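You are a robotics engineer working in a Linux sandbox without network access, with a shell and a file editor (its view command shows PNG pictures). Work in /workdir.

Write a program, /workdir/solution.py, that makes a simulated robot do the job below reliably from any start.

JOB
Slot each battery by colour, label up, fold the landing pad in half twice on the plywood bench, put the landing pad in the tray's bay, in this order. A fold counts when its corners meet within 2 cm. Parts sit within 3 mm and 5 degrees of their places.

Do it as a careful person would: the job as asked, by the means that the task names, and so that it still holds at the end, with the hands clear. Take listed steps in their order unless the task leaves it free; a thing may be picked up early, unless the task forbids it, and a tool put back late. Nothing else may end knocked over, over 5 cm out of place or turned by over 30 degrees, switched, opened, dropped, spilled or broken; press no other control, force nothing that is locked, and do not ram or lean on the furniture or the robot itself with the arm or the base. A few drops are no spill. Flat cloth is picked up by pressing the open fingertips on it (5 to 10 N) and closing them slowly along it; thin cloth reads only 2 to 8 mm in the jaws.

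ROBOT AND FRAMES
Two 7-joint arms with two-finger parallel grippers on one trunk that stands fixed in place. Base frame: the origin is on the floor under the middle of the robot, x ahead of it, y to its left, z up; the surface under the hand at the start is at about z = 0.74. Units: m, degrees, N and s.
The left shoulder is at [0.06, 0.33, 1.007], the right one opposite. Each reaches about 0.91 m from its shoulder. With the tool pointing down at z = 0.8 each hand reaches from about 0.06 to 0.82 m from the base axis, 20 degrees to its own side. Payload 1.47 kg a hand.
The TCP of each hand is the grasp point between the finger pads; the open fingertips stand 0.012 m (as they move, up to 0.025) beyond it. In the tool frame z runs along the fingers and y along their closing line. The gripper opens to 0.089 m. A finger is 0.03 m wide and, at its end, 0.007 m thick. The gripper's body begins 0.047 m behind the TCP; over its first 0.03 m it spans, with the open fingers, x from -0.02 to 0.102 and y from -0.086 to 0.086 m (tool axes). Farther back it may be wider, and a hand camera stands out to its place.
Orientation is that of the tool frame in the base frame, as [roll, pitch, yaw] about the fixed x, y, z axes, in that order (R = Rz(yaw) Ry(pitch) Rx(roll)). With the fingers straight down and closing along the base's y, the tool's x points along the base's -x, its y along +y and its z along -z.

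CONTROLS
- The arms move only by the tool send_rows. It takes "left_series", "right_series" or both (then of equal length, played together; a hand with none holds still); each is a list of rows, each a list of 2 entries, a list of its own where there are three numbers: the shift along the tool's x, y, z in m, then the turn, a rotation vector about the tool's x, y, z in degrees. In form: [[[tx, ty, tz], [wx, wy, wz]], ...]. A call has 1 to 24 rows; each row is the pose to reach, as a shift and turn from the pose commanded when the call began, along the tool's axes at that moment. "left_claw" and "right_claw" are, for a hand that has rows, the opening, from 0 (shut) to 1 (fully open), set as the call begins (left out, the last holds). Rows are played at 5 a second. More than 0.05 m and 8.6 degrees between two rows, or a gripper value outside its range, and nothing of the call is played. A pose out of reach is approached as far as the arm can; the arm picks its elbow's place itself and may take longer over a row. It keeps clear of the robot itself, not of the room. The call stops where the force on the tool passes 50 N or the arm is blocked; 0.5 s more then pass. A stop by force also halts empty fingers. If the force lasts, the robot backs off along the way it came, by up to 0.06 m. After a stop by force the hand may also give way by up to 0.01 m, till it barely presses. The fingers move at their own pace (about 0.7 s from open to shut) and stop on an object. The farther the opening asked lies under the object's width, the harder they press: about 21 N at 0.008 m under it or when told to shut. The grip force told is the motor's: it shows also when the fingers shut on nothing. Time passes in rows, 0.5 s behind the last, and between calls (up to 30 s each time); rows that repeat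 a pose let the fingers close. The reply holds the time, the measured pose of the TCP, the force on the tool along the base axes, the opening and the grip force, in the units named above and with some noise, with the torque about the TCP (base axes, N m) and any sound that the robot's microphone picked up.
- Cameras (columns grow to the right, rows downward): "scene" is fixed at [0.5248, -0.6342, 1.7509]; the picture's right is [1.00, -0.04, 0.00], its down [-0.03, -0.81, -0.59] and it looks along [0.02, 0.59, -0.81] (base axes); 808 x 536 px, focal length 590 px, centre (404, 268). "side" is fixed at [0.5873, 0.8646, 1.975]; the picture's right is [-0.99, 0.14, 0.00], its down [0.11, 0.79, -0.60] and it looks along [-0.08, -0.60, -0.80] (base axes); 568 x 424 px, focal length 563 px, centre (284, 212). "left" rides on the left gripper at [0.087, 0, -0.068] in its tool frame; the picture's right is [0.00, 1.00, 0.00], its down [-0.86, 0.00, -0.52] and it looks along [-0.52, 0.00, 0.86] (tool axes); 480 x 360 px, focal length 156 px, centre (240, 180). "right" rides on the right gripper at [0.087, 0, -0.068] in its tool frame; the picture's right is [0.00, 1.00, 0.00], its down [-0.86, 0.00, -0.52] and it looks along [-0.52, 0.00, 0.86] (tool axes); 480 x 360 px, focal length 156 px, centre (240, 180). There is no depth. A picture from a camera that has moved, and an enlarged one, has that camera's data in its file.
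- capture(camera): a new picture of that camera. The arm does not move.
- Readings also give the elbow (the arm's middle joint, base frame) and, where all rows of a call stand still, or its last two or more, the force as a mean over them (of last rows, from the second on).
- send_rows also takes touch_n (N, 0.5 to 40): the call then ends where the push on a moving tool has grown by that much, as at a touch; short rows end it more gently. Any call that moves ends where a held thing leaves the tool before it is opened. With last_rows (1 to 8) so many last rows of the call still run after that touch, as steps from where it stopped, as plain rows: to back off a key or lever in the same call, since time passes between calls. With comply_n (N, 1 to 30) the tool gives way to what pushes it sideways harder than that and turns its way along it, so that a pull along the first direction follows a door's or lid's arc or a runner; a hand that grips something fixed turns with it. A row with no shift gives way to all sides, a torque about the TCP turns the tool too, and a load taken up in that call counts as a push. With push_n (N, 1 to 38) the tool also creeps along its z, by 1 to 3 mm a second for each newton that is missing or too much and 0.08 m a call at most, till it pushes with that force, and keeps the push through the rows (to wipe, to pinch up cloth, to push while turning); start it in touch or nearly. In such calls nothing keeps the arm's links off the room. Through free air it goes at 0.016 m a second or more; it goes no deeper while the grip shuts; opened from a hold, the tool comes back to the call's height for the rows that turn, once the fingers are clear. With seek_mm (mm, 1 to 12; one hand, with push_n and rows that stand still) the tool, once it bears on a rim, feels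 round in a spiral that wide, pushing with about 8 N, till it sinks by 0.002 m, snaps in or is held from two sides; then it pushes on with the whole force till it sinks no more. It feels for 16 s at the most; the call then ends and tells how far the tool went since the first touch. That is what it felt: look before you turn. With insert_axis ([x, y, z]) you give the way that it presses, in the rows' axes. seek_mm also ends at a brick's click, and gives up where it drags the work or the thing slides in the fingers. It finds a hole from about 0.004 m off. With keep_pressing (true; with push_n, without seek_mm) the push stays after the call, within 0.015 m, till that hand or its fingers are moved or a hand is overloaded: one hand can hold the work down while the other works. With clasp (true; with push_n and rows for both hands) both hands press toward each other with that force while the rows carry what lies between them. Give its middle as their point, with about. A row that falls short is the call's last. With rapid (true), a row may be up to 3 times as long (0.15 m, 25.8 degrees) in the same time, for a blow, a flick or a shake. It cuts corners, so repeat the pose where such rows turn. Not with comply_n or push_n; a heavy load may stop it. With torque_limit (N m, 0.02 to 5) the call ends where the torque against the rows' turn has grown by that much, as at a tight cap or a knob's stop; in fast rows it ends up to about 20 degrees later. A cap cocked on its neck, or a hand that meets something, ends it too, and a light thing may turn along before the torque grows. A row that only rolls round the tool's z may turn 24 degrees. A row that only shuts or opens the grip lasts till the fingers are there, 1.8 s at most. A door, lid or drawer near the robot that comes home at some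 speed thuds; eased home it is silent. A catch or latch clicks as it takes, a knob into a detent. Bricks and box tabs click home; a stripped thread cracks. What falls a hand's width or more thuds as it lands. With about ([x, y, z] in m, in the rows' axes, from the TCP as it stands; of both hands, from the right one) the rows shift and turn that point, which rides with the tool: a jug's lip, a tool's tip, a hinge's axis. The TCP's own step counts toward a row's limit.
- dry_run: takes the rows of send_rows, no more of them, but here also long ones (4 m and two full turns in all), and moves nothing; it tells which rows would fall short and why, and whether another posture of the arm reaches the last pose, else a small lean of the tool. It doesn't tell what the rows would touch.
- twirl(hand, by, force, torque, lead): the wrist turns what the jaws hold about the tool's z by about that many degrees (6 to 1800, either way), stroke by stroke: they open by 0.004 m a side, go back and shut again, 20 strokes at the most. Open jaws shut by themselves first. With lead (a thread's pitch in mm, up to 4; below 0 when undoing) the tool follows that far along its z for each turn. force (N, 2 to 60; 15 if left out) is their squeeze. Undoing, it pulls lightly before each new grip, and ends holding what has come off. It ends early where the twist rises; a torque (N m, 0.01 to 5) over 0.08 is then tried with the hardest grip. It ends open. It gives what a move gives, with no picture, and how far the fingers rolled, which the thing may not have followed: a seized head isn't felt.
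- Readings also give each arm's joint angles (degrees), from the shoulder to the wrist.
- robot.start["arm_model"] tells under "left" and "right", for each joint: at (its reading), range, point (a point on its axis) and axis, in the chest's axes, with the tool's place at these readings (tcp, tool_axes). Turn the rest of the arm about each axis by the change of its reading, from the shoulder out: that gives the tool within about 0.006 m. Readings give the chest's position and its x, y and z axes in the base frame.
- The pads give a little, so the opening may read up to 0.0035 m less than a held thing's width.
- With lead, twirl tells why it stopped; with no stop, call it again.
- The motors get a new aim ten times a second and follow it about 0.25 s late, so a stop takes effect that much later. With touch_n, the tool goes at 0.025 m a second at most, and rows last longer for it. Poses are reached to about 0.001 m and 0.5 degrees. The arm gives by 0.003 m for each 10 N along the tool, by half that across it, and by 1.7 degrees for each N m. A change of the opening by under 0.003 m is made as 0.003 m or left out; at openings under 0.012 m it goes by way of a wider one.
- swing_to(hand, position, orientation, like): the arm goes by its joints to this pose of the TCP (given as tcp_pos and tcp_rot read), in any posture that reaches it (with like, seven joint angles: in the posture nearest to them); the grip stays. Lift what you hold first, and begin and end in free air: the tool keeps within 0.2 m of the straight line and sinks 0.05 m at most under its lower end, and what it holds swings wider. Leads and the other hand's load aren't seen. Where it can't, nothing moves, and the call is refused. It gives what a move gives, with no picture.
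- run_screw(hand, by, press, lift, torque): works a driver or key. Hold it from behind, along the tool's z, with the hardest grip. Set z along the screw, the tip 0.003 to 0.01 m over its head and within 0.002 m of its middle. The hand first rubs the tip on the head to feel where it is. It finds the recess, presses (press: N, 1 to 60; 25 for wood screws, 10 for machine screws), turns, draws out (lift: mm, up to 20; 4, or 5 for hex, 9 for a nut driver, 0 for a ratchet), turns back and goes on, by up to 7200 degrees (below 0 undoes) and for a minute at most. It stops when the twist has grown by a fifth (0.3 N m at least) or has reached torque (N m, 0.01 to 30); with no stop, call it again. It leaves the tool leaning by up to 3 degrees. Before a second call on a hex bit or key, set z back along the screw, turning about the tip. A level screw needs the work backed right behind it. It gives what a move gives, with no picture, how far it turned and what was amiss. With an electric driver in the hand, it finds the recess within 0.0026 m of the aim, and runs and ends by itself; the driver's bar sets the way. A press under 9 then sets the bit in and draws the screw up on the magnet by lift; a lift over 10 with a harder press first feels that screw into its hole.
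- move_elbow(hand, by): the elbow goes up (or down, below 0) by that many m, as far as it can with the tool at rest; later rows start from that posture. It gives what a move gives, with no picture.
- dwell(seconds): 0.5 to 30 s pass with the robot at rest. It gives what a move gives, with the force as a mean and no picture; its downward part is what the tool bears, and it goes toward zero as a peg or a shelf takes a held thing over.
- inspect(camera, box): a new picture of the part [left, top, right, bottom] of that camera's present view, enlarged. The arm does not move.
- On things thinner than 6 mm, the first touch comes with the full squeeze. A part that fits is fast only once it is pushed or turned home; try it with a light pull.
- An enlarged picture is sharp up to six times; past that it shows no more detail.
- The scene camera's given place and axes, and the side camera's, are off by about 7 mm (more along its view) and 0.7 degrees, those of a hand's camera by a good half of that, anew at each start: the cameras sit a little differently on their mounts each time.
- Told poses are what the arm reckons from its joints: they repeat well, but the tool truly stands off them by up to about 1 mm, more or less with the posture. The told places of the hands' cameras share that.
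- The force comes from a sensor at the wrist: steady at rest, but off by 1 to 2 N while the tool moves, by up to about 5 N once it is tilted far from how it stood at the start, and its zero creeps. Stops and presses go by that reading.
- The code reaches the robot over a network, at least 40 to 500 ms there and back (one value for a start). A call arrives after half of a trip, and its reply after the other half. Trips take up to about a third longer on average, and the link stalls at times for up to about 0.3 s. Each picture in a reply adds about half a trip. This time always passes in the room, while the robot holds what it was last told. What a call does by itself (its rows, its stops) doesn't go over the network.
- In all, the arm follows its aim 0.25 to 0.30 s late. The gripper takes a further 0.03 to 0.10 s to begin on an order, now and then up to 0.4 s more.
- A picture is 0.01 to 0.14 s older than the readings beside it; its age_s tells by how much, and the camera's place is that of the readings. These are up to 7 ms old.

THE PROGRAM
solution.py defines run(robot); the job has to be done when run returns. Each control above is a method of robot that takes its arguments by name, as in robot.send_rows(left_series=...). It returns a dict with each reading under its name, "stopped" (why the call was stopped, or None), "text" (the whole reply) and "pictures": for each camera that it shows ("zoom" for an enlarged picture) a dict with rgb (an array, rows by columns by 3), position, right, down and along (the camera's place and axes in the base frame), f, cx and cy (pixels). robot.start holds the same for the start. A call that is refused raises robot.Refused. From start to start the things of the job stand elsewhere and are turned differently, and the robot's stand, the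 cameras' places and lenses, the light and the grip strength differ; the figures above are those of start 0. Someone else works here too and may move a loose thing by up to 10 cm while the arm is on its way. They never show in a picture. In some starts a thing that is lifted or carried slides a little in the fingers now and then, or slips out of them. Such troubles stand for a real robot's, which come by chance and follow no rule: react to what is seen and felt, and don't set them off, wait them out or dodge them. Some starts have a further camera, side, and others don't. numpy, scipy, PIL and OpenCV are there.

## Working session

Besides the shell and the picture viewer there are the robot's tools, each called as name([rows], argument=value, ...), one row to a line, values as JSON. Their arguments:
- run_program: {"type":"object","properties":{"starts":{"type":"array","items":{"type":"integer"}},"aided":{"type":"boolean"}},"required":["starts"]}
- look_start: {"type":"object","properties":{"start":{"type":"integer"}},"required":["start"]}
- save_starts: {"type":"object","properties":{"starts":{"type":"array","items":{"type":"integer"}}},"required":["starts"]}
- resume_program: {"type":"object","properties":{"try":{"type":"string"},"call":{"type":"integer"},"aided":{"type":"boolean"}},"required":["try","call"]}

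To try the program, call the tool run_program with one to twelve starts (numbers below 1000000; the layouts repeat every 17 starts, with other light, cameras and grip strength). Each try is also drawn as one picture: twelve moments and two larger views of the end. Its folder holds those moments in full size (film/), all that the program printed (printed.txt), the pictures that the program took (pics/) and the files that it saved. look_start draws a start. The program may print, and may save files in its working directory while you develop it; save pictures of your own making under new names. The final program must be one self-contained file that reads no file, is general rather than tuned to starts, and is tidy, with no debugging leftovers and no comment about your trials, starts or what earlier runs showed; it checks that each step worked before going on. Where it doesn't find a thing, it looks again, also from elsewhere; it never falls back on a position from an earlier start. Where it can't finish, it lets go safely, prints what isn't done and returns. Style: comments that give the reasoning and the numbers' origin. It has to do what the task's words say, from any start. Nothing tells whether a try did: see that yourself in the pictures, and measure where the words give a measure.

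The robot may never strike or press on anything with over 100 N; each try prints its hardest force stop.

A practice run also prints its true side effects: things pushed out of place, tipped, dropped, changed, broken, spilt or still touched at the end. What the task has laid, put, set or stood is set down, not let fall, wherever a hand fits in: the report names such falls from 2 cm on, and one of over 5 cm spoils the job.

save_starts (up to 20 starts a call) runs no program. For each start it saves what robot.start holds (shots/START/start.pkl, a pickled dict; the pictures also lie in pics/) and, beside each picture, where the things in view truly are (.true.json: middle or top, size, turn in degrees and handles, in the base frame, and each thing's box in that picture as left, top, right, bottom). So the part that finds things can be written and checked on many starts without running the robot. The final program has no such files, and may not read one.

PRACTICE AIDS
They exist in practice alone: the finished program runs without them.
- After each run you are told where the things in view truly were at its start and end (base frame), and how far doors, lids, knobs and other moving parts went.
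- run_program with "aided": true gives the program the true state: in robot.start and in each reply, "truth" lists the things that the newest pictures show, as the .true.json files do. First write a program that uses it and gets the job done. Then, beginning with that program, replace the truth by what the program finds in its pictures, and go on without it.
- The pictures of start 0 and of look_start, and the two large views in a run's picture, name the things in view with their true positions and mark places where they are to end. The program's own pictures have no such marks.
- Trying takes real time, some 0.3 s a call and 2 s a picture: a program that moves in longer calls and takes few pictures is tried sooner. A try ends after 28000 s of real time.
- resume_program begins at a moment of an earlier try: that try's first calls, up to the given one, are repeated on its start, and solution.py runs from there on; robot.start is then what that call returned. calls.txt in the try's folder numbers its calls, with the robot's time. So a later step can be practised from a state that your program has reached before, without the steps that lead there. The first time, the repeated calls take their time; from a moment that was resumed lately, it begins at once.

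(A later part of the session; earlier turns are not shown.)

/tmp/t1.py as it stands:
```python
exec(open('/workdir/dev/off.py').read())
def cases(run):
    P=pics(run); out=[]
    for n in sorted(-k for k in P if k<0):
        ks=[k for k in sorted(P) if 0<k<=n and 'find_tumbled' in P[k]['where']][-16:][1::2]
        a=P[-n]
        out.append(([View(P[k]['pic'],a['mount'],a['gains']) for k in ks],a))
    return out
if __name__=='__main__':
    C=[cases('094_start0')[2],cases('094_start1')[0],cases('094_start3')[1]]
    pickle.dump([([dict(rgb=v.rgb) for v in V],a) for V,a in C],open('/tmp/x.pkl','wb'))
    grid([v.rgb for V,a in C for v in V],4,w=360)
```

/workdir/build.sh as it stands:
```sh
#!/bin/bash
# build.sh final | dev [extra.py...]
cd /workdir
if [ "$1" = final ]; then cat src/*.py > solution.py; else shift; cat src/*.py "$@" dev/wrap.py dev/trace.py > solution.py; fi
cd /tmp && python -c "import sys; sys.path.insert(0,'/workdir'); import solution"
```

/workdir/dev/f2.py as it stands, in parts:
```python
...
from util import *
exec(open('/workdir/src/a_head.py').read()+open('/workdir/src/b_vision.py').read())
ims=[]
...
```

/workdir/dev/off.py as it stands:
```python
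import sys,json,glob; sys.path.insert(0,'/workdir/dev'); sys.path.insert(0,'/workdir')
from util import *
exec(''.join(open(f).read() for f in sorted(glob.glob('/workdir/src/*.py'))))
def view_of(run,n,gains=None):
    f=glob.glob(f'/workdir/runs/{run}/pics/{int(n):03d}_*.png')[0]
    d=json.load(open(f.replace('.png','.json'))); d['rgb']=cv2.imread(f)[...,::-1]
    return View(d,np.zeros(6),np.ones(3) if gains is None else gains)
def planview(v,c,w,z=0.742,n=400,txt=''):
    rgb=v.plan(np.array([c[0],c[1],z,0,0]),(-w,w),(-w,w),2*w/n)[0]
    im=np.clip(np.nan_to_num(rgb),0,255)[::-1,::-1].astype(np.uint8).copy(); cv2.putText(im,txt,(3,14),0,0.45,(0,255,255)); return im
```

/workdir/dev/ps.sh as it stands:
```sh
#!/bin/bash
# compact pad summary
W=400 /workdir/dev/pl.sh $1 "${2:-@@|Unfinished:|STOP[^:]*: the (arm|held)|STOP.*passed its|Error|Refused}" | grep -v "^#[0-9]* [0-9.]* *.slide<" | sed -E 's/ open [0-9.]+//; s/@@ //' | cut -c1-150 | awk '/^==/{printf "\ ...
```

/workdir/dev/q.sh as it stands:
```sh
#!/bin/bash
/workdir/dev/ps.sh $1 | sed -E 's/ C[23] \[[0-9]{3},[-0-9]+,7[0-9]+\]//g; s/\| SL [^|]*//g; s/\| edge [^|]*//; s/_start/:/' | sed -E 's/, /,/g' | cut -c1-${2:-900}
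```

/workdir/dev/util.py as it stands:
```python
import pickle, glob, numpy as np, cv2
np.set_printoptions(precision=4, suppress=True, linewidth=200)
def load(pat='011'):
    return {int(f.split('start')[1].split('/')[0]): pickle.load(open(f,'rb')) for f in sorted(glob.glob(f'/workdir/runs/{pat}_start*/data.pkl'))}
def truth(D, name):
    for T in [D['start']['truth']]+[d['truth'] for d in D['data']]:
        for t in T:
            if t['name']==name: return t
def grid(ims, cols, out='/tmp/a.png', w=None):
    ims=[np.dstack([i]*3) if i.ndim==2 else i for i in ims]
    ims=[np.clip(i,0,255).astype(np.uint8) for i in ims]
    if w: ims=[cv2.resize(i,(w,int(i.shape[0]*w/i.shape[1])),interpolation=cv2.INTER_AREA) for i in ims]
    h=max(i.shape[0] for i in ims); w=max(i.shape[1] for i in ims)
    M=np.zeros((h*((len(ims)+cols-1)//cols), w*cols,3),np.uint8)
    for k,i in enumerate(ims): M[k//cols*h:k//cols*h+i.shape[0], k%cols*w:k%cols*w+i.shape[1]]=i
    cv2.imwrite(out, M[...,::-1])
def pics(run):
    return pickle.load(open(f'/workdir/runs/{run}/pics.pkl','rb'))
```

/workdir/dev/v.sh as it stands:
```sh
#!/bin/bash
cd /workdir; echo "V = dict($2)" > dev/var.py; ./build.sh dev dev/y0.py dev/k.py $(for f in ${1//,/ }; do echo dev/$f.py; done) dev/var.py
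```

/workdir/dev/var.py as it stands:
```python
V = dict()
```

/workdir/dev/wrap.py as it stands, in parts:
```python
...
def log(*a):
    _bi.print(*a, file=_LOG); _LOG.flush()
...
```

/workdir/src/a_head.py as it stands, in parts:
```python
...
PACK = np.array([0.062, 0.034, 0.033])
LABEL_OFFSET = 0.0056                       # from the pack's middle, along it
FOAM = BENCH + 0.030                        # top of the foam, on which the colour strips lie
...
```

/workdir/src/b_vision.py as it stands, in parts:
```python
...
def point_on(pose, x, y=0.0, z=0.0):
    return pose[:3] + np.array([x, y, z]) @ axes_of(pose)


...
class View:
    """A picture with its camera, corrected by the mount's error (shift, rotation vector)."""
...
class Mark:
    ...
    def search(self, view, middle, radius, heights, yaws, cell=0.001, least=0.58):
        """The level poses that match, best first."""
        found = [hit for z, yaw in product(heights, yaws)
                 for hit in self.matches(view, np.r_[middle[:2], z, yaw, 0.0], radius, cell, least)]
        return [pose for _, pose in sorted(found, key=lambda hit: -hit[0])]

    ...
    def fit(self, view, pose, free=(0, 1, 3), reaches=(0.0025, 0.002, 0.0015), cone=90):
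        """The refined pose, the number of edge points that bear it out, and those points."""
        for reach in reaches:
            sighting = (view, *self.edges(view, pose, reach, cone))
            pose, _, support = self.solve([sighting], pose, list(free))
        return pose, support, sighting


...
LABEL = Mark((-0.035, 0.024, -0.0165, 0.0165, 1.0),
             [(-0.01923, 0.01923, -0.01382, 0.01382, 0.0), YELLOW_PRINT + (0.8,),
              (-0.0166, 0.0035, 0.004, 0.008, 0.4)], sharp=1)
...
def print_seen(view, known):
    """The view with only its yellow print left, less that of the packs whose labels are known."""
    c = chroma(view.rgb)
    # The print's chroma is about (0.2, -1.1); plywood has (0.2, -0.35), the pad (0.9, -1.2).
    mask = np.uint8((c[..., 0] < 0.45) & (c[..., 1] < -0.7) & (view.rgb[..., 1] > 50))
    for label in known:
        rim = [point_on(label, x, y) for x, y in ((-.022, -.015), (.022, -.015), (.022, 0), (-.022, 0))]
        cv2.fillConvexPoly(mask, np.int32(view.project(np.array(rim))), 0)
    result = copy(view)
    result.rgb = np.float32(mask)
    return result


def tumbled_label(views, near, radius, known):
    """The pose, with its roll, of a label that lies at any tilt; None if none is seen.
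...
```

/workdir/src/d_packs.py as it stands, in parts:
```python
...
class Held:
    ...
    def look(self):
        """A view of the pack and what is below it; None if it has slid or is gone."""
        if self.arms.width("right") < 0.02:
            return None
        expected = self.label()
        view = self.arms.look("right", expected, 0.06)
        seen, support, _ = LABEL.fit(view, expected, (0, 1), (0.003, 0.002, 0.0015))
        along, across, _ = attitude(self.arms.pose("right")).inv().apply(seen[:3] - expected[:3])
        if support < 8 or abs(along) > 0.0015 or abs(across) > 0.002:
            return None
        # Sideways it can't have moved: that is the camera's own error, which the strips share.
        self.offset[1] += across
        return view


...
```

View /tmp/a.png

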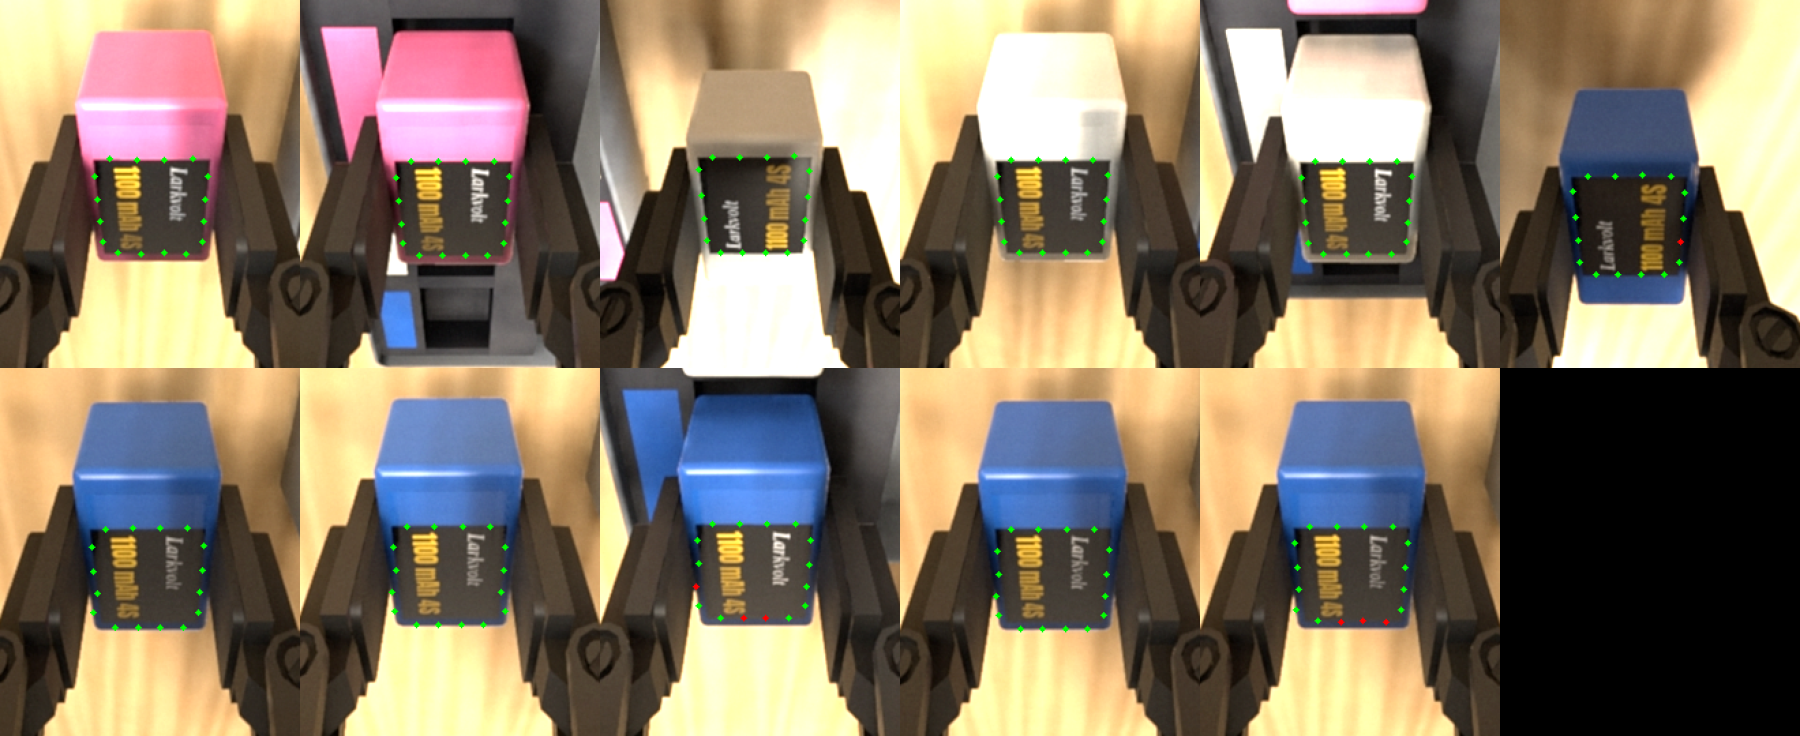

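```bash
cd /workdir && python - <<'E'
p='src/b_vision.py'; s=open(p).read()
s=s.replace("""    mask = np.uint8((c[..., 0] < 0.45) & (c[..., 1] < -0.7) & (view.rgb[..., 1] > 50))""","""    mask = np.uint8((np.abs(c[..., 0] - 0.2) < 0.25) & (c[..., 1] < -0.7) & (view.rgb[..., 1] > 40))""")
open(p,'w').write(s)
E
cat > /tmp/t3.py <<'E'
exec(open('/workdir/dev/off.py').read())
import re
for run in ['094_start0','094_start1','094_start2','094_start3']:
  P=pics(run); a=P[max(k for k in P if k<0)]
  L=open(f'runs/{run}/log.txt').read().split('\n'); print(run,a['mount'])
  for i,l in enumerate(L):
    m=re.match(r'#(\d+) inspect.*look<look<carry',l)
    if m:
        k=int(m.group(1)); v=View(P[k]['pic'],a['mount'],a['gains'])
        prev=[x for x in L[:i] if ' r: ' in x][-1]
        pos=np.array(eval(re.search(r' r: (\[.*?\])',prev).group(1)))
        t=min([t for t in P[k]['truth'] if 'pack' in t['name']],key=lambda t:np.linalg.norm(t['centre']-pos))
        lab=np.r_[t['centre'],t['yaw'],0.]; lab[2]+=PACK[2]/2; lab[:3]=point_on(lab,LABEL_OFFSET)
        out=[]
        for kw in (dict(),dict(cone=51),dict(free=(0,1,2)),):
            kw=dict(dict(free=(0,1)),**kw)
            p,s,_=LABEL.fit(v,lab,reaches=(0.003,0.002,0.0015),**kw); out+=[((p-lab)[:3]*1000).round(1),s]
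        print(k,t['name'][:5],t['yaw'],((np.array(t['centre'])-pos)*1000).round(1),L[i+1].split()[2:4],*out)
E
python /tmp/t3.py
cat > /tmp/t2.py <<'E'
__name__='x'
exec(open('/tmp/t1.py').read())
import time
for run,ids in (('094_start0',(0,1,2)),('094_start1',(0,1)),('094_start2',(0,1)),('094_start3',(0,1,2))):
    C=cases(run)
    for i in ids:
        V,a=C[i]; t0=time.time()
        r=tumbled_label(V,np.r_[a['near'][:2],FOAM],0.11,a['known'])
        T=[(t['centre'],t['yaw'],t['tilt']) for t in a['truth'] if 'pack' in t['name'] and t['tilt']>15]
        print(run,i,None if r is None else (point_on(r,-LABEL_OFFSET,0,-PACK[2]/2),r[3:].round()),T,round(time.time()-t0,1))
E
python /tmp/t2.py
```

```text
094_start0 [ 0.0004 -0.0006 -0.0004  0.4969  0.3307  0.0096]
179 white -89.0 [ -0.3  -0.6 -24.6] ['[', '0.2397'] [ 0.5 -1.9  0. ] 16 [ 0.4 -1.7  0. ] 10 [ 0.5 -1.1 -0.8] 16
195 white -90.0 [  0.1   0.3 -25.3] ['[0.6098', '0.6193'] [0.6 0.9 0. ] 12 [0.5 0.8 0. ] 8 [1.6 5.6 5.1] 13
198 white -90.0 [  0.    0.3 -26.3] ['[-0.151', '0.7101'] [0.4 0.2 0. ] 16 [ 0.5 -0.   0. ] 8 [ 0.4 -0.5 -0.6] 16
094_start1 [ 0.0026 -0.0013  0.0039 -0.3919  0.3658 -0.0428]
95 white -90.0 [  0.1  -0.7 -25.9] ['[-0.2888', '1.1289'] [-0.4  1.7  0. ] 16 [-0.4  1.9  0. ] 8 [-1.2  8.1  6.3] 14
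98 white -90.0 [  0.2  -1.  -25.9] ['[-0.2441', '0.8839'] [-0.7  1.8  0. ] 16 [-0.7  1.8  0. ] 8 [-0.7  1.9  0.1] 16
094_start2 [ 0.0017 -0.0067  0.0082 -0.0136 -0.2306  0.0895]
59 pink  -90.0 [  0.3   1.4 -25.2] ['[-0.5582', '0.6876'] [-0.9  0.1  0. ] 15 [-0.8  0.   0. ] 6 [-0.9 -0.6 -0.6] 16
62 pink  -90.0 [ -0.7   1.7 -25.5] ['[-0.203', '0.3052'] [-0.  -0.9  0. ] 16 [ 0.  -1.1  0. ] 6 [-0.  -1.5 -0.4] 16
156 white -90.0 [ -0.4   1.1 -25.1] ['[-0.8902', '-3.2128'] [ 0.2 -4.5  0. ] 8 [ 0.2 -3.   0. ] 6 [-0.1 -0.8 -2.5] 16
172 white -90.0 [  0.1  -0.1 -25.4] ['[-0.7704', '0.8926'] [-0.7  0.5  0. ] 14 [-0.4  0.4  0. ] 6 [-0.7 -0.9 -1.1] 16
175 white -90.0 [ -0.3  -1.  -25.7] ['[0.5362', '0.4812'] [-0.2  0.8  0. ] 16 [0.  0.5 0. ] 6 [-0.2 -0.5 -0.9] 16
281 blue  -81.0 [  0.7   0.4 -25. ] ['[-0.4352', '-2.8124'] [-1.1 -3.   0. ] 12 [-1.2 -2.4  0. ] 8 [-1.3 -1.5 -1.1] 15
297 blue  -89.0 [  0.7   0.6 -25.7] ['[-0.7209', '-2.5567'] [-1.5 -2.1  0. ] 11 [-1.3  0.1  0. ] 6 [-2.3  4.7  4.2] 13
312 blue  -90.0 [  0.   -0.9 -25.6] ['[-0.678', '-1.3991'] [-0.7 -1.4  0. ] 9 [-0.7  1.2  0. ] 6 [-1.4  5.8  4.2] 13
315 blue  -90.0 [ -0.1   0.1 -25.8] ['[0.1039', '1.5069'] [-0.5  0.1  0. ] 12 [-0.4  0.1  0. ] 6 [0.6 5.7 5. ] 12
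331 blue  -90.0 [  0.7   0.1 -25.8] ['[-0.3536', '-2.4154'] [-1.1 -2.3  0. ] 10 [-1.   0.3  0. ] 6 [-1.8  4.8  4.1] 13
346 blue  -90.0 [ -0.1   0.5 -26. ] ['[-0.3665', '-2.0766'] [-0.3  0.1  0. ] 12 [-0.2  0.1  0. ] 6 [-1.1  5.2  4.7] 13
094_start3 [-0.0011  0.0001 -0.0001 -0.2754  0.2161 -0.3057]
59 pink  -90.0 [ -1.2   3.  -23. ] ['[2.3658', '0.3314'] [ 3.9 -1.6  0. ] 7 [ 3.1 -0.9  0. ] 4 [2.1 3.7 3.8] 8
74 pink  -90.0 [ -0.1   0.1 -26.5] ['[1.0715', '1.0306'] [ 1.2 -0.2  0. ] 16 [ 1.1 -0.2  0. ] 8 [ 1.2 -0.1  0. ] 16
77 pink  -90.0 [ -1.    0.6 -25.6] ['[-0.5385', '1.1957'] [1.6 0.6 0. ] 16 [1.5 0.4 0. ] 8 [ 1.6 -0.3 -0.8] 16
177 white -90.0 [ -0.8  -0.6 -25.5] ['[0.8898', '0.4659'] [1.7 0.7 0. ] 16 [1.6 0.8 0. ] 8 [0.4 7.2 7. ] 13
180 white -90.0 [ -1.   -0.5 -25.1] ['[-0.4231', '0.2462'] [1.5 0.8 0. ] 16 [1.4 0.9 0. ] 8 [1.5 0.9 0. ] 16
185 white -90.0 [ -0.5  -0.3 -25.5] ['[0.5649', '0.5194'] [1.6 0.4 0. ] 16 [1.5 0.5 0. ] 8 [1.6 0.8 0.3] 16
094_start0 0 (array([ 0.4643, -0.3876,  0.7556]), array([274.,  -0.,  90.])) [([0.464, -0.387, 0.757], -86.0, 90)] 4.1
094_start0 1 (array([ 0.4134, -0.3797,  0.7556]), array([275.,   0.,  90.])) [([0.413, -0.379, 0.757], -86.0, 90)] 4.0
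094_start0 2 (array([ 0.5359, -0.314 ,  0.7772]), array([270.,  -0., -42.])) [([0.535, -0.313, 0.779], -90.0, 42)] 4.0
094_start1 0 (array([ 0.452 , -0.4139,  0.7557]), array([285.,   0.,  90.])) [([0.452, -0.414, 0.757], -75.0, 90)] 4.4
094_start1 1 (array([ 0.4516, -0.4135,  0.7552]), array([285.,   0.,  90.])) [([0.452, -0.414, 0.757], -75.0, 90)] 4.5
094_start2 0 (array([ 0.4454, -0.3899,  0.7556]), array([270.,  -0.,  90.])) [([0.446, -0.389, 0.757], -90.0, 90)] 4.6
094_start2 1 (array([ 0.4703, -0.461 ,  0.7546]), array([270.,  -0.,  88.])) [([0.471, -0.46, 0.757], -90.0, 90)] 4.9
094_start3 0 (array([ 0.5402, -0.4887,  0.777 ]), array([270.,  -0., -33.])) [([0.538, -0.487, 0.778], -90.0, 33)] 5.0
094_start3 1 (array([ 0.462 , -0.343 ,  0.7557]), array([271.,   0.,  89.])) [([0.462, -0.343, 0.757], -89.0, 90)] 4.9
094_start3 2 (array([ 0.4626, -0.342 ,  0.7554]), array([272.,   1.,  89.])) [([0.462, -0.343, 0.757], -89.0, 90)] 4.9
```

```bash
cd /workdir && python - <<'E'
p='src/d_packs.py'; s=open(p).read()
s=s.replace("""        seen, support, _ = LABEL.fit(view, expected, (0, 1), (0.003, 0.002, 0.0015))
""","""        # The label's far edge is seen at 55 degrees, where it blurs into the pack's end.
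        seen, support, _ = LABEL.fit(view, expected, (0, 1), (0.003, 0.002, 0.0015), cone=51)
""").replace("if support < 8 or abs(along)","if support < 5 or abs(along)")
open(p,'w').write(s)
E
dev/v.sh none ""
```

```text
(no output)
```

run_program(starts=[4,5,6,7,8,9], aided=true)

```text
start 4: the program ran to its end; ended at 489 s after 287 calls; force stops 0; side effects: none; picture: runs/095_start4/film.png
truly, at the start (base frame, m): green flight pack middle [0.646, -0.225, 0.756], turned -112.0 degrees; pink flight pack middle [0.568, -0.121, 0.756], turned -112.0 degrees; white flight pack middle [0.572, -0.218, 0.756], turned -120.0 degrees; blue flight pack middle [0.651, -0.054, 0.756], turned -75.0 degrees; landing pad middle [0.671, 0.148, 0.741], its own corners [[0.517, 0.318, 0.741], [0.507, -0.009, 0.741], [0.837, -0.014, 0.741], [0.73, 0.169, 0.741]], 88% lying open; plywood bench top [0.625, -0.325, 0.74], turned -90.0 degrees; tray's bay top [0.714, -0.45, 0.744], turned -90.0 degrees; grey field tray middle [0.67, -0.45, 0.758], turned -90.0 degrees
truly, at the end (base frame, m): green flight pack middle [0.537, -0.34, 0.772], turned -90.0 degrees; pink flight pack middle [0.538, -0.413, 0.772], turned -90.0 degrees; white flight pack middle [0.538, -0.488, 0.772], turned -90.0 degrees; blue flight pack middle [0.538, -0.562, 0.772], turned -90.0 degrees; landing pad middle [0.712, -0.447, 0.748], its own corners [[0.628, -0.365, 0.745], [0.63, -0.367, 0.747], [0.629, -0.372, 0.749], [0.639, -0.365, 0.745]], 26% lying open; plywood bench top [0.625, -0.325, 0.74], turned -90.0 degrees; tray's bay top [0.714, -0.45, 0.744], turned -90.0 degrees; grey field tray middle [0.67, -0.45, 0.758], turned -90.0 degrees; white lead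 middle [0.6, 0.535, 0.742]; yellow lead middle [0.6, 0.68, 0.742]; white plug middle [0.698, 0.495, 0.746], turned -90.0 degrees

start 5: the program ran to its end; ended at 413 s after 276 calls; force stops 0; side effects: none; picture: runs/095_start5/film.png
truly, at the start (base frame, m): green flight pack middle [0.632, -0.166, 0.756], turned -82.0 degrees; pink flight pack middle [0.542, -0.04, 0.756], turned -106.0 degrees; white flight pack middle [0.557, -0.144, 0.756], turned -87.0 degrees; blue flight pack middle [0.64, -0.029, 0.756], turned -72.0 degrees; landing pad middle [0.617, 0.171, 0.741], its own corners [[0.452, 0.332, 0.741], [0.462, 0.005, 0.741], [0.792, 0.02, 0.741], [0.674, 0.196, 0.741]], 89% lying open; plywood bench top [0.625, -0.275, 0.74], turned -90.0 degrees; tray's bay top [0.714, -0.4, 0.744], turned -90.0 degrees; grey field tray middle [0.67, -0.4, 0.758], turned -90.0 degrees
truly, at the end (base frame, m): green flight pack middle [0.537, -0.291, 0.772], turned -90.0 degrees; pink flight pack middle [0.538, -0.365, 0.772], turned -90.0 degrees; white flight pack middle [0.537, -0.439, 0.772], turned -90.0 degrees; blue flight pack middle [0.537, -0.512, 0.772], turned -90.0 degrees; landing pad middle [0.715, -0.396, 0.747], its own corners [[0.635, -0.314, 0.745], [0.64, -0.316, 0.747], [0.638, -0.319, 0.749], [0.638, -0.313, 0.745]], 26% lying open; plywood bench top [0.625, -0.275, 0.74], turned -90.0 degrees; tray's bay top [0.714, -0.4, 0.744], turned -90.0 degrees; grey field tray middle [0.67, -0.401, 0.758], turned -90.0 degrees; white lead middle [0.6, 0.585, 0.742]; white plug middle [0.698, 0.545, 0.746], turned -90.0 degrees

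start 6: the program ran to its end; ended at 418 s after 277 calls; force stops 0; side effects: none; picture: runs/095_start6/film.png
truly, at the start (base frame, m): green flight pack middle [0.635, -0.203, 0.756], turned -100.0 degrees; pink flight pack middle [0.571, -0.061, 0.756], turned -113.0 degrees; white flight pack middle [0.563, -0.204, 0.756], turned -72.0 degrees; blue flight pack middle [0.666, -0.069, 0.756], turned -88.0 degrees; landing pad middle [0.719, 0.181, 0.741], its own corners [[0.604, 0.38, 0.741], [0.525, 0.063, 0.741], [0.847, -0.012, 0.741], [0.782, 0.19, 0.741]], 89% lying open; plywood bench top [0.625, -0.325, 0.74], turned -90.0 degrees; tray's bay top [0.714, -0.45, 0.744], turned -90.0 degrees; grey field tray middle [0.67, -0.45, 0.758], turned -90.0 degrees
truly, at the end (base frame, m): green flight pack middle [0.537, -0.34, 0.772], turned -90.0 degrees; pink flight pack middle [0.537, -0.413, 0.772], turned -90.0 degrees; white flight pack middle [0.538, -0.488, 0.772], turned -90.0 degrees; blue flight pack middle [0.537, -0.562, 0.772], turned -90.0 degrees; landing pad middle [0.713, -0.447, 0.748], its own corners [[0.63, -0.367, 0.745], [0.635, -0.371, 0.747], [0.632, -0.373, 0.749], [0.635, -0.366, 0.745]], 26% lying open; plywood bench top [0.625, -0.325, 0.74], turned -90.0 degrees; tray's bay top [0.714, -0.45, 0.744], turned -90.0 degrees; grey field tray middle [0.67, -0.45, 0.758], turned -90.0 degrees; white lead middle [0.6, 0.535, 0.742]; yellow lead middle [0.6, 0.68, 0.742]; white plug middle [0.698, 0.495, 0.746], turned -90.0 degrees

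start 7: the program ran to its end; ended at 601 s after 396 calls; force stops 0; side effects: none; picture: runs/095_start7/film.png
truly, at the start (base frame, m): green flight pack middle [0.653, -0.112, 0.756], turned -77.0 degrees; pink flight pack middle [0.518, 0.018, 0.756], turned -97.0 degrees; white flight pack middle [0.562, -0.12, 0.756], turned -77.0 degrees; blue flight pack middle [0.631, 0.012, 0.756], turned -71.0 degrees; landing pad middle [0.699, 0.296, 0.741], its own corners [[0.526, 0.448, 0.741], [0.553, 0.122, 0.741], [0.881, 0.154, 0.741], [0.755, 0.324, 0.741]], 88% lying open; plywood bench top [0.625, -0.225, 0.74], turned -90.0 degrees; tray's bay top [0.714, -0.35, 0.744], turned -90.0 degrees; grey field tray middle [0.67, -0.35, 0.758], turned -90.0 degrees
truly, at the end (base frame, m): green flight pack middle [0.538, -0.239, 0.772], turned -90.0 degrees; pink flight pack middle [0.538, -0.313, 0.772], turned -90.0 degrees; white flight pack middle [0.538, -0.387, 0.772], turned -90.0 degrees; blue flight pack middle [0.538, -0.461, 0.772], turned -90.0 degrees; landing pad middle [0.708, -0.346, 0.748], its own corners [[0.628, -0.266, 0.745], [0.633, -0.266, 0.748], [0.626, -0.271, 0.75], [0.632, -0.263, 0.745]], 26% lying open; plywood bench top [0.625, -0.225, 0.74], turned -90.0 degrees; tray's bay top [0.714, -0.35, 0.744], turned -90.0 degrees; grey field tray middle [0.67, -0.35, 0.758], turned -90.0 degrees; white lead middle [0.6, 0.635, 0.742]; white plug middle [0.698, 0.595, 0.746], turned -90.0 degrees

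start 8: the program ran to its end; ended at 450 s after 271 calls; force stops 0; side effects: none; picture: runs/095_start8/film.png
truly, at the start (base frame, m): green flight pack middle [0.643, -0.079, 0.756], turned -81.0 degrees; pink flight pack middle [0.566, 0.032, 0.756], turned -83.0 degrees; white flight pack middle [0.57, -0.139, 0.756], turned -95.0 degrees; blue flight pack middle [0.637, 0.04, 0.756], turned -87.0 degrees; landing pad middle [0.683, 0.241, 0.741], its own corners [[0.545, 0.425, 0.741], [0.504, 0.101, 0.741], [0.832, 0.064, 0.741], [0.744, 0.257, 0.741]], 88% lying open; plywood bench top [0.625, -0.225, 0.74], turned -90.0 degrees; tray's bay top [0.714, -0.35, 0.744], turned -90.0 degrees; grey field tray middle [0.67, -0.35, 0.758], turned -90.0 degrees
truly, at the end (base frame, m): green flight pack middle [0.538, -0.239, 0.772], turned -90.0 degrees; pink flight pack middle [0.538, -0.313, 0.772], turned -90.0 degrees; white flight pack middle [0.537, -0.387, 0.772], turned -90.0 degrees; blue flight pack middle [0.538, -0.461, 0.772], turned -90.0 degrees; landing pad middle [0.712, -0.346, 0.748], its own corners [[0.632, -0.265, 0.745], [0.636, -0.268, 0.747], [0.632, -0.27, 0.748], [0.634, -0.264, 0.745]], 26% lying open; plywood bench top [0.625, -0.225, 0.74], turned -90.0 degrees; tray's bay top [0.714, -0.35, 0.744], turned -90.0 degrees; grey field tray middle [0.67, -0.35, 0.758], turned -90.0 degrees; white lead middle [0.6, 0.635, 0.742]; white plug middle [0.698, 0.595, 0.746], turned -90.0 degrees

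start 9: the program ran to its end; ended at 448 s after 287 calls; force stops 0; side effects: none; picture: runs/095_start9/film.png
truly, at the start (base frame, m): green flight pack middle [0.628, -0.166, 0.756], turned -98.0 degrees; pink flight pack middle [0.574, -0.06, 0.756], turned -69.0 degrees; white flight pack middle [0.532, -0.152, 0.756], turned -82.0 degrees; blue flight pack middle [0.639, -0.023, 0.756], turned -81.0 degrees; landing pad middle [0.697, 0.206, 0.741], its own corners [[0.58, 0.404, 0.741], [0.503, 0.086, 0.741], [0.825, 0.014, 0.741], [0.759, 0.215, 0.741]], 88% lying open; plywood bench top [0.625, -0.275, 0.74], turned -90.0 degrees; tray's bay top [0.714, -0.4, 0.744], turned -90.0 degrees; grey field tray middle [0.67, -0.4, 0.758], turned -90.0 degrees
truly, at the end (base frame, m): green flight pack middle [0.538, -0.291, 0.772], turned -90.0 degrees; pink flight pack middle [0.537, -0.364, 0.772], turned -89.0 degrees; white flight pack middle [0.537, -0.439, 0.772], turned -90.0 degrees; blue flight pack middle [0.537, -0.513, 0.772], turned -90.0 degrees; landing pad middle [0.715, -0.393, 0.748], its own corners [[0.634, -0.314, 0.745], [0.639, -0.314, 0.746], [0.634, -0.319, 0.749], [0.637, -0.312, 0.745]], 25% lying open; plywood bench top [0.625, -0.275, 0.74], turned -90.0 degrees; tray's bay top [0.714, -0.4, 0.744], turned -90.0 degrees; grey field tray middle [0.67, -0.401, 0.758], turned -90.0 degrees; white lead middle [0.6, 0.585, 0.742]; white plug middle [0.698, 0.545, 0.746], turned -90.0 degrees
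```

```bash
cd /workdir; dev/q.sh 095
```

```text
095:4 | d 13 [[13,-4]] sw 1.6  [[13,-1]] | w 2.4 | drape 7 len 334 turn -29 err [3,-1] [2,1] [[14,-1]] | F1 R [2,1,1] L [-6,0,0] | d 23  sw 1.9  [[24,-2],[25,1]] | w 8.3 | F2 C0 [-11,1,0] C1 [-7,4,2] C2 [-9,1,4] MAX 11 top 29 | d 17  sw 2.9  [[19,-2],[20,3],[21,0],[8,6]] | BAY C0 [-11,0,0] C1 [-9,-2,2] C2 [-10,-7,4] MAX 13 top 33 
095:5 | d 11 [[12,-3]] sw 1.5  [[11,1]] | w 4.3 | drape 7 len 331 turn -31 err [0,-3] [3,-1] [[12,1]] | F1 R [3,-1,1] L [0,1,1] | d 23  sw 2.0  [[25,-1],[25,1]] | w 8.4 | F2 C0 [-2,2,0] C1 [2,3,3] C2 [2,1,4] MAX 6 top 27 | d 17  sw 3.2  [[20,6],[17,11],[20,8],[15,6]] | BAY C0 [-3,-1,0] C1 [2,-3,2] C2 [0,-6,4] MAX 7 top 30 
095:6 | d 12 [[11,-4]] sw 1.7  [[12,1]] | w 5.3 | drape 7 len 332 turn -31 err [-1,-2] [3,0] [[12,1]] | F1 R [3,1,2] L [-2,3,0] | d 22  sw 2.0  [[22,0],[23,2]] | w 9.2 | F2 C0 [-5,1,0] C1 [-1,4,2] C2 [-4,2,4] MAX 6 top 27 | d 17  sw 3.1  [[20,1],[16,7],[21,3],[13,6]] | BAY C0 [-5,-1,0] C1 [0,-5,2] C2 [-3,-7,4] MAX 9 top 28 
095:7 | #40 61.2  [carry_and_insert] {} r: [0.4306,-0.0234,0.8258] [179.8,-0.4,90.3] F[-0.1,0.2,0.3] w0.0/21.4 STOP row 7 (right hand): the held thing left th | #86 118.8  [carry_and_insert] {} r: [0.432,-0.3877,0.8249] [180.0,-0.2,90.5] F[0.3,0.2,0.1] w0.0/21.0 STOP row 16 (right hand): the held thing left th | #128 168.5  [carry_and_insert] {} r: [0.4804,0.0116,0.8235] [179.8,-0.1,94.8] F[0.2,-0.1,0.0] w0.0/22.8 STOP row 8 (right hand): the held thing left t | #192 259.8  [carry_and_insert] {} r: [0.4315,-0.1818,0.8264] [179.8,-0.1,90.3] F[-0.5,0.3,0.6] w0.0/19.5 STOP row 13 (right hand): the held thing left | d 14 [[14,-4]] sw 1.6  [[14,0]] | w 4.3 | drape 7 len 332 turn -29 err [0,-2] [3,-1] [[14,0]] | F1 R [3,-1,1] L [0,0,0] | d 21  sw 1.9  [[24,-1],[23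,2]] | w 3.5 | F2 C0 [-5,-1,0] C1 [-1,4,3] C2 [-6,-1,4] MAX 7 top 25 | d 16  sw 3.2  [[21,-2],[20,5],[23,-4],[14,1]] | BAY C0 [-4,-3
095:8 | d 13 [[13,-4]] sw 1.7  [[13,0]] | w 2.3 | drape 7 len 332 turn -31 err [0,-1] [3,0] [[12,0]] | F1 R [2,0,1] L [-1,0,0] | d 23  sw 2.0  [[24,-2],[25,0]] | w 8.7 | F2 C0 [-4,0,0] C1 [0,4,2] C2 [-3,2,3] MAX 6 top 25 | d 18  sw 3.2  [[20,2],[18,7],[22,2],[15,3]] | BAY C0 [-2,-1,0] C1 [2,-4,2] C2 [-2,-6,3] MAX 7 top 29 
095:9 | d 11 [[11,-3]] sw 1.3  [[13,2]] | w 3.6 | drape 7 len 333 turn -30 err [0,-2] [4,-2] [[13,2]] | F1 R [4,0,2] L [1,2,0] | d 20  sw 2.0  [[21,-1],[22,3]] | w 2.8 | F2 C0 [-1,0,0] C1 [2,6,1] C2 [-3,2,4] MAX 8 top 27 | d 17  sw 3.2  [[19,7],[19,14],[23,6],[14,8]] | BAY C0 [-3,-2,0] C1 [2,-2,1] C2 [-3,-7,4] MAX 9 top 30 
```

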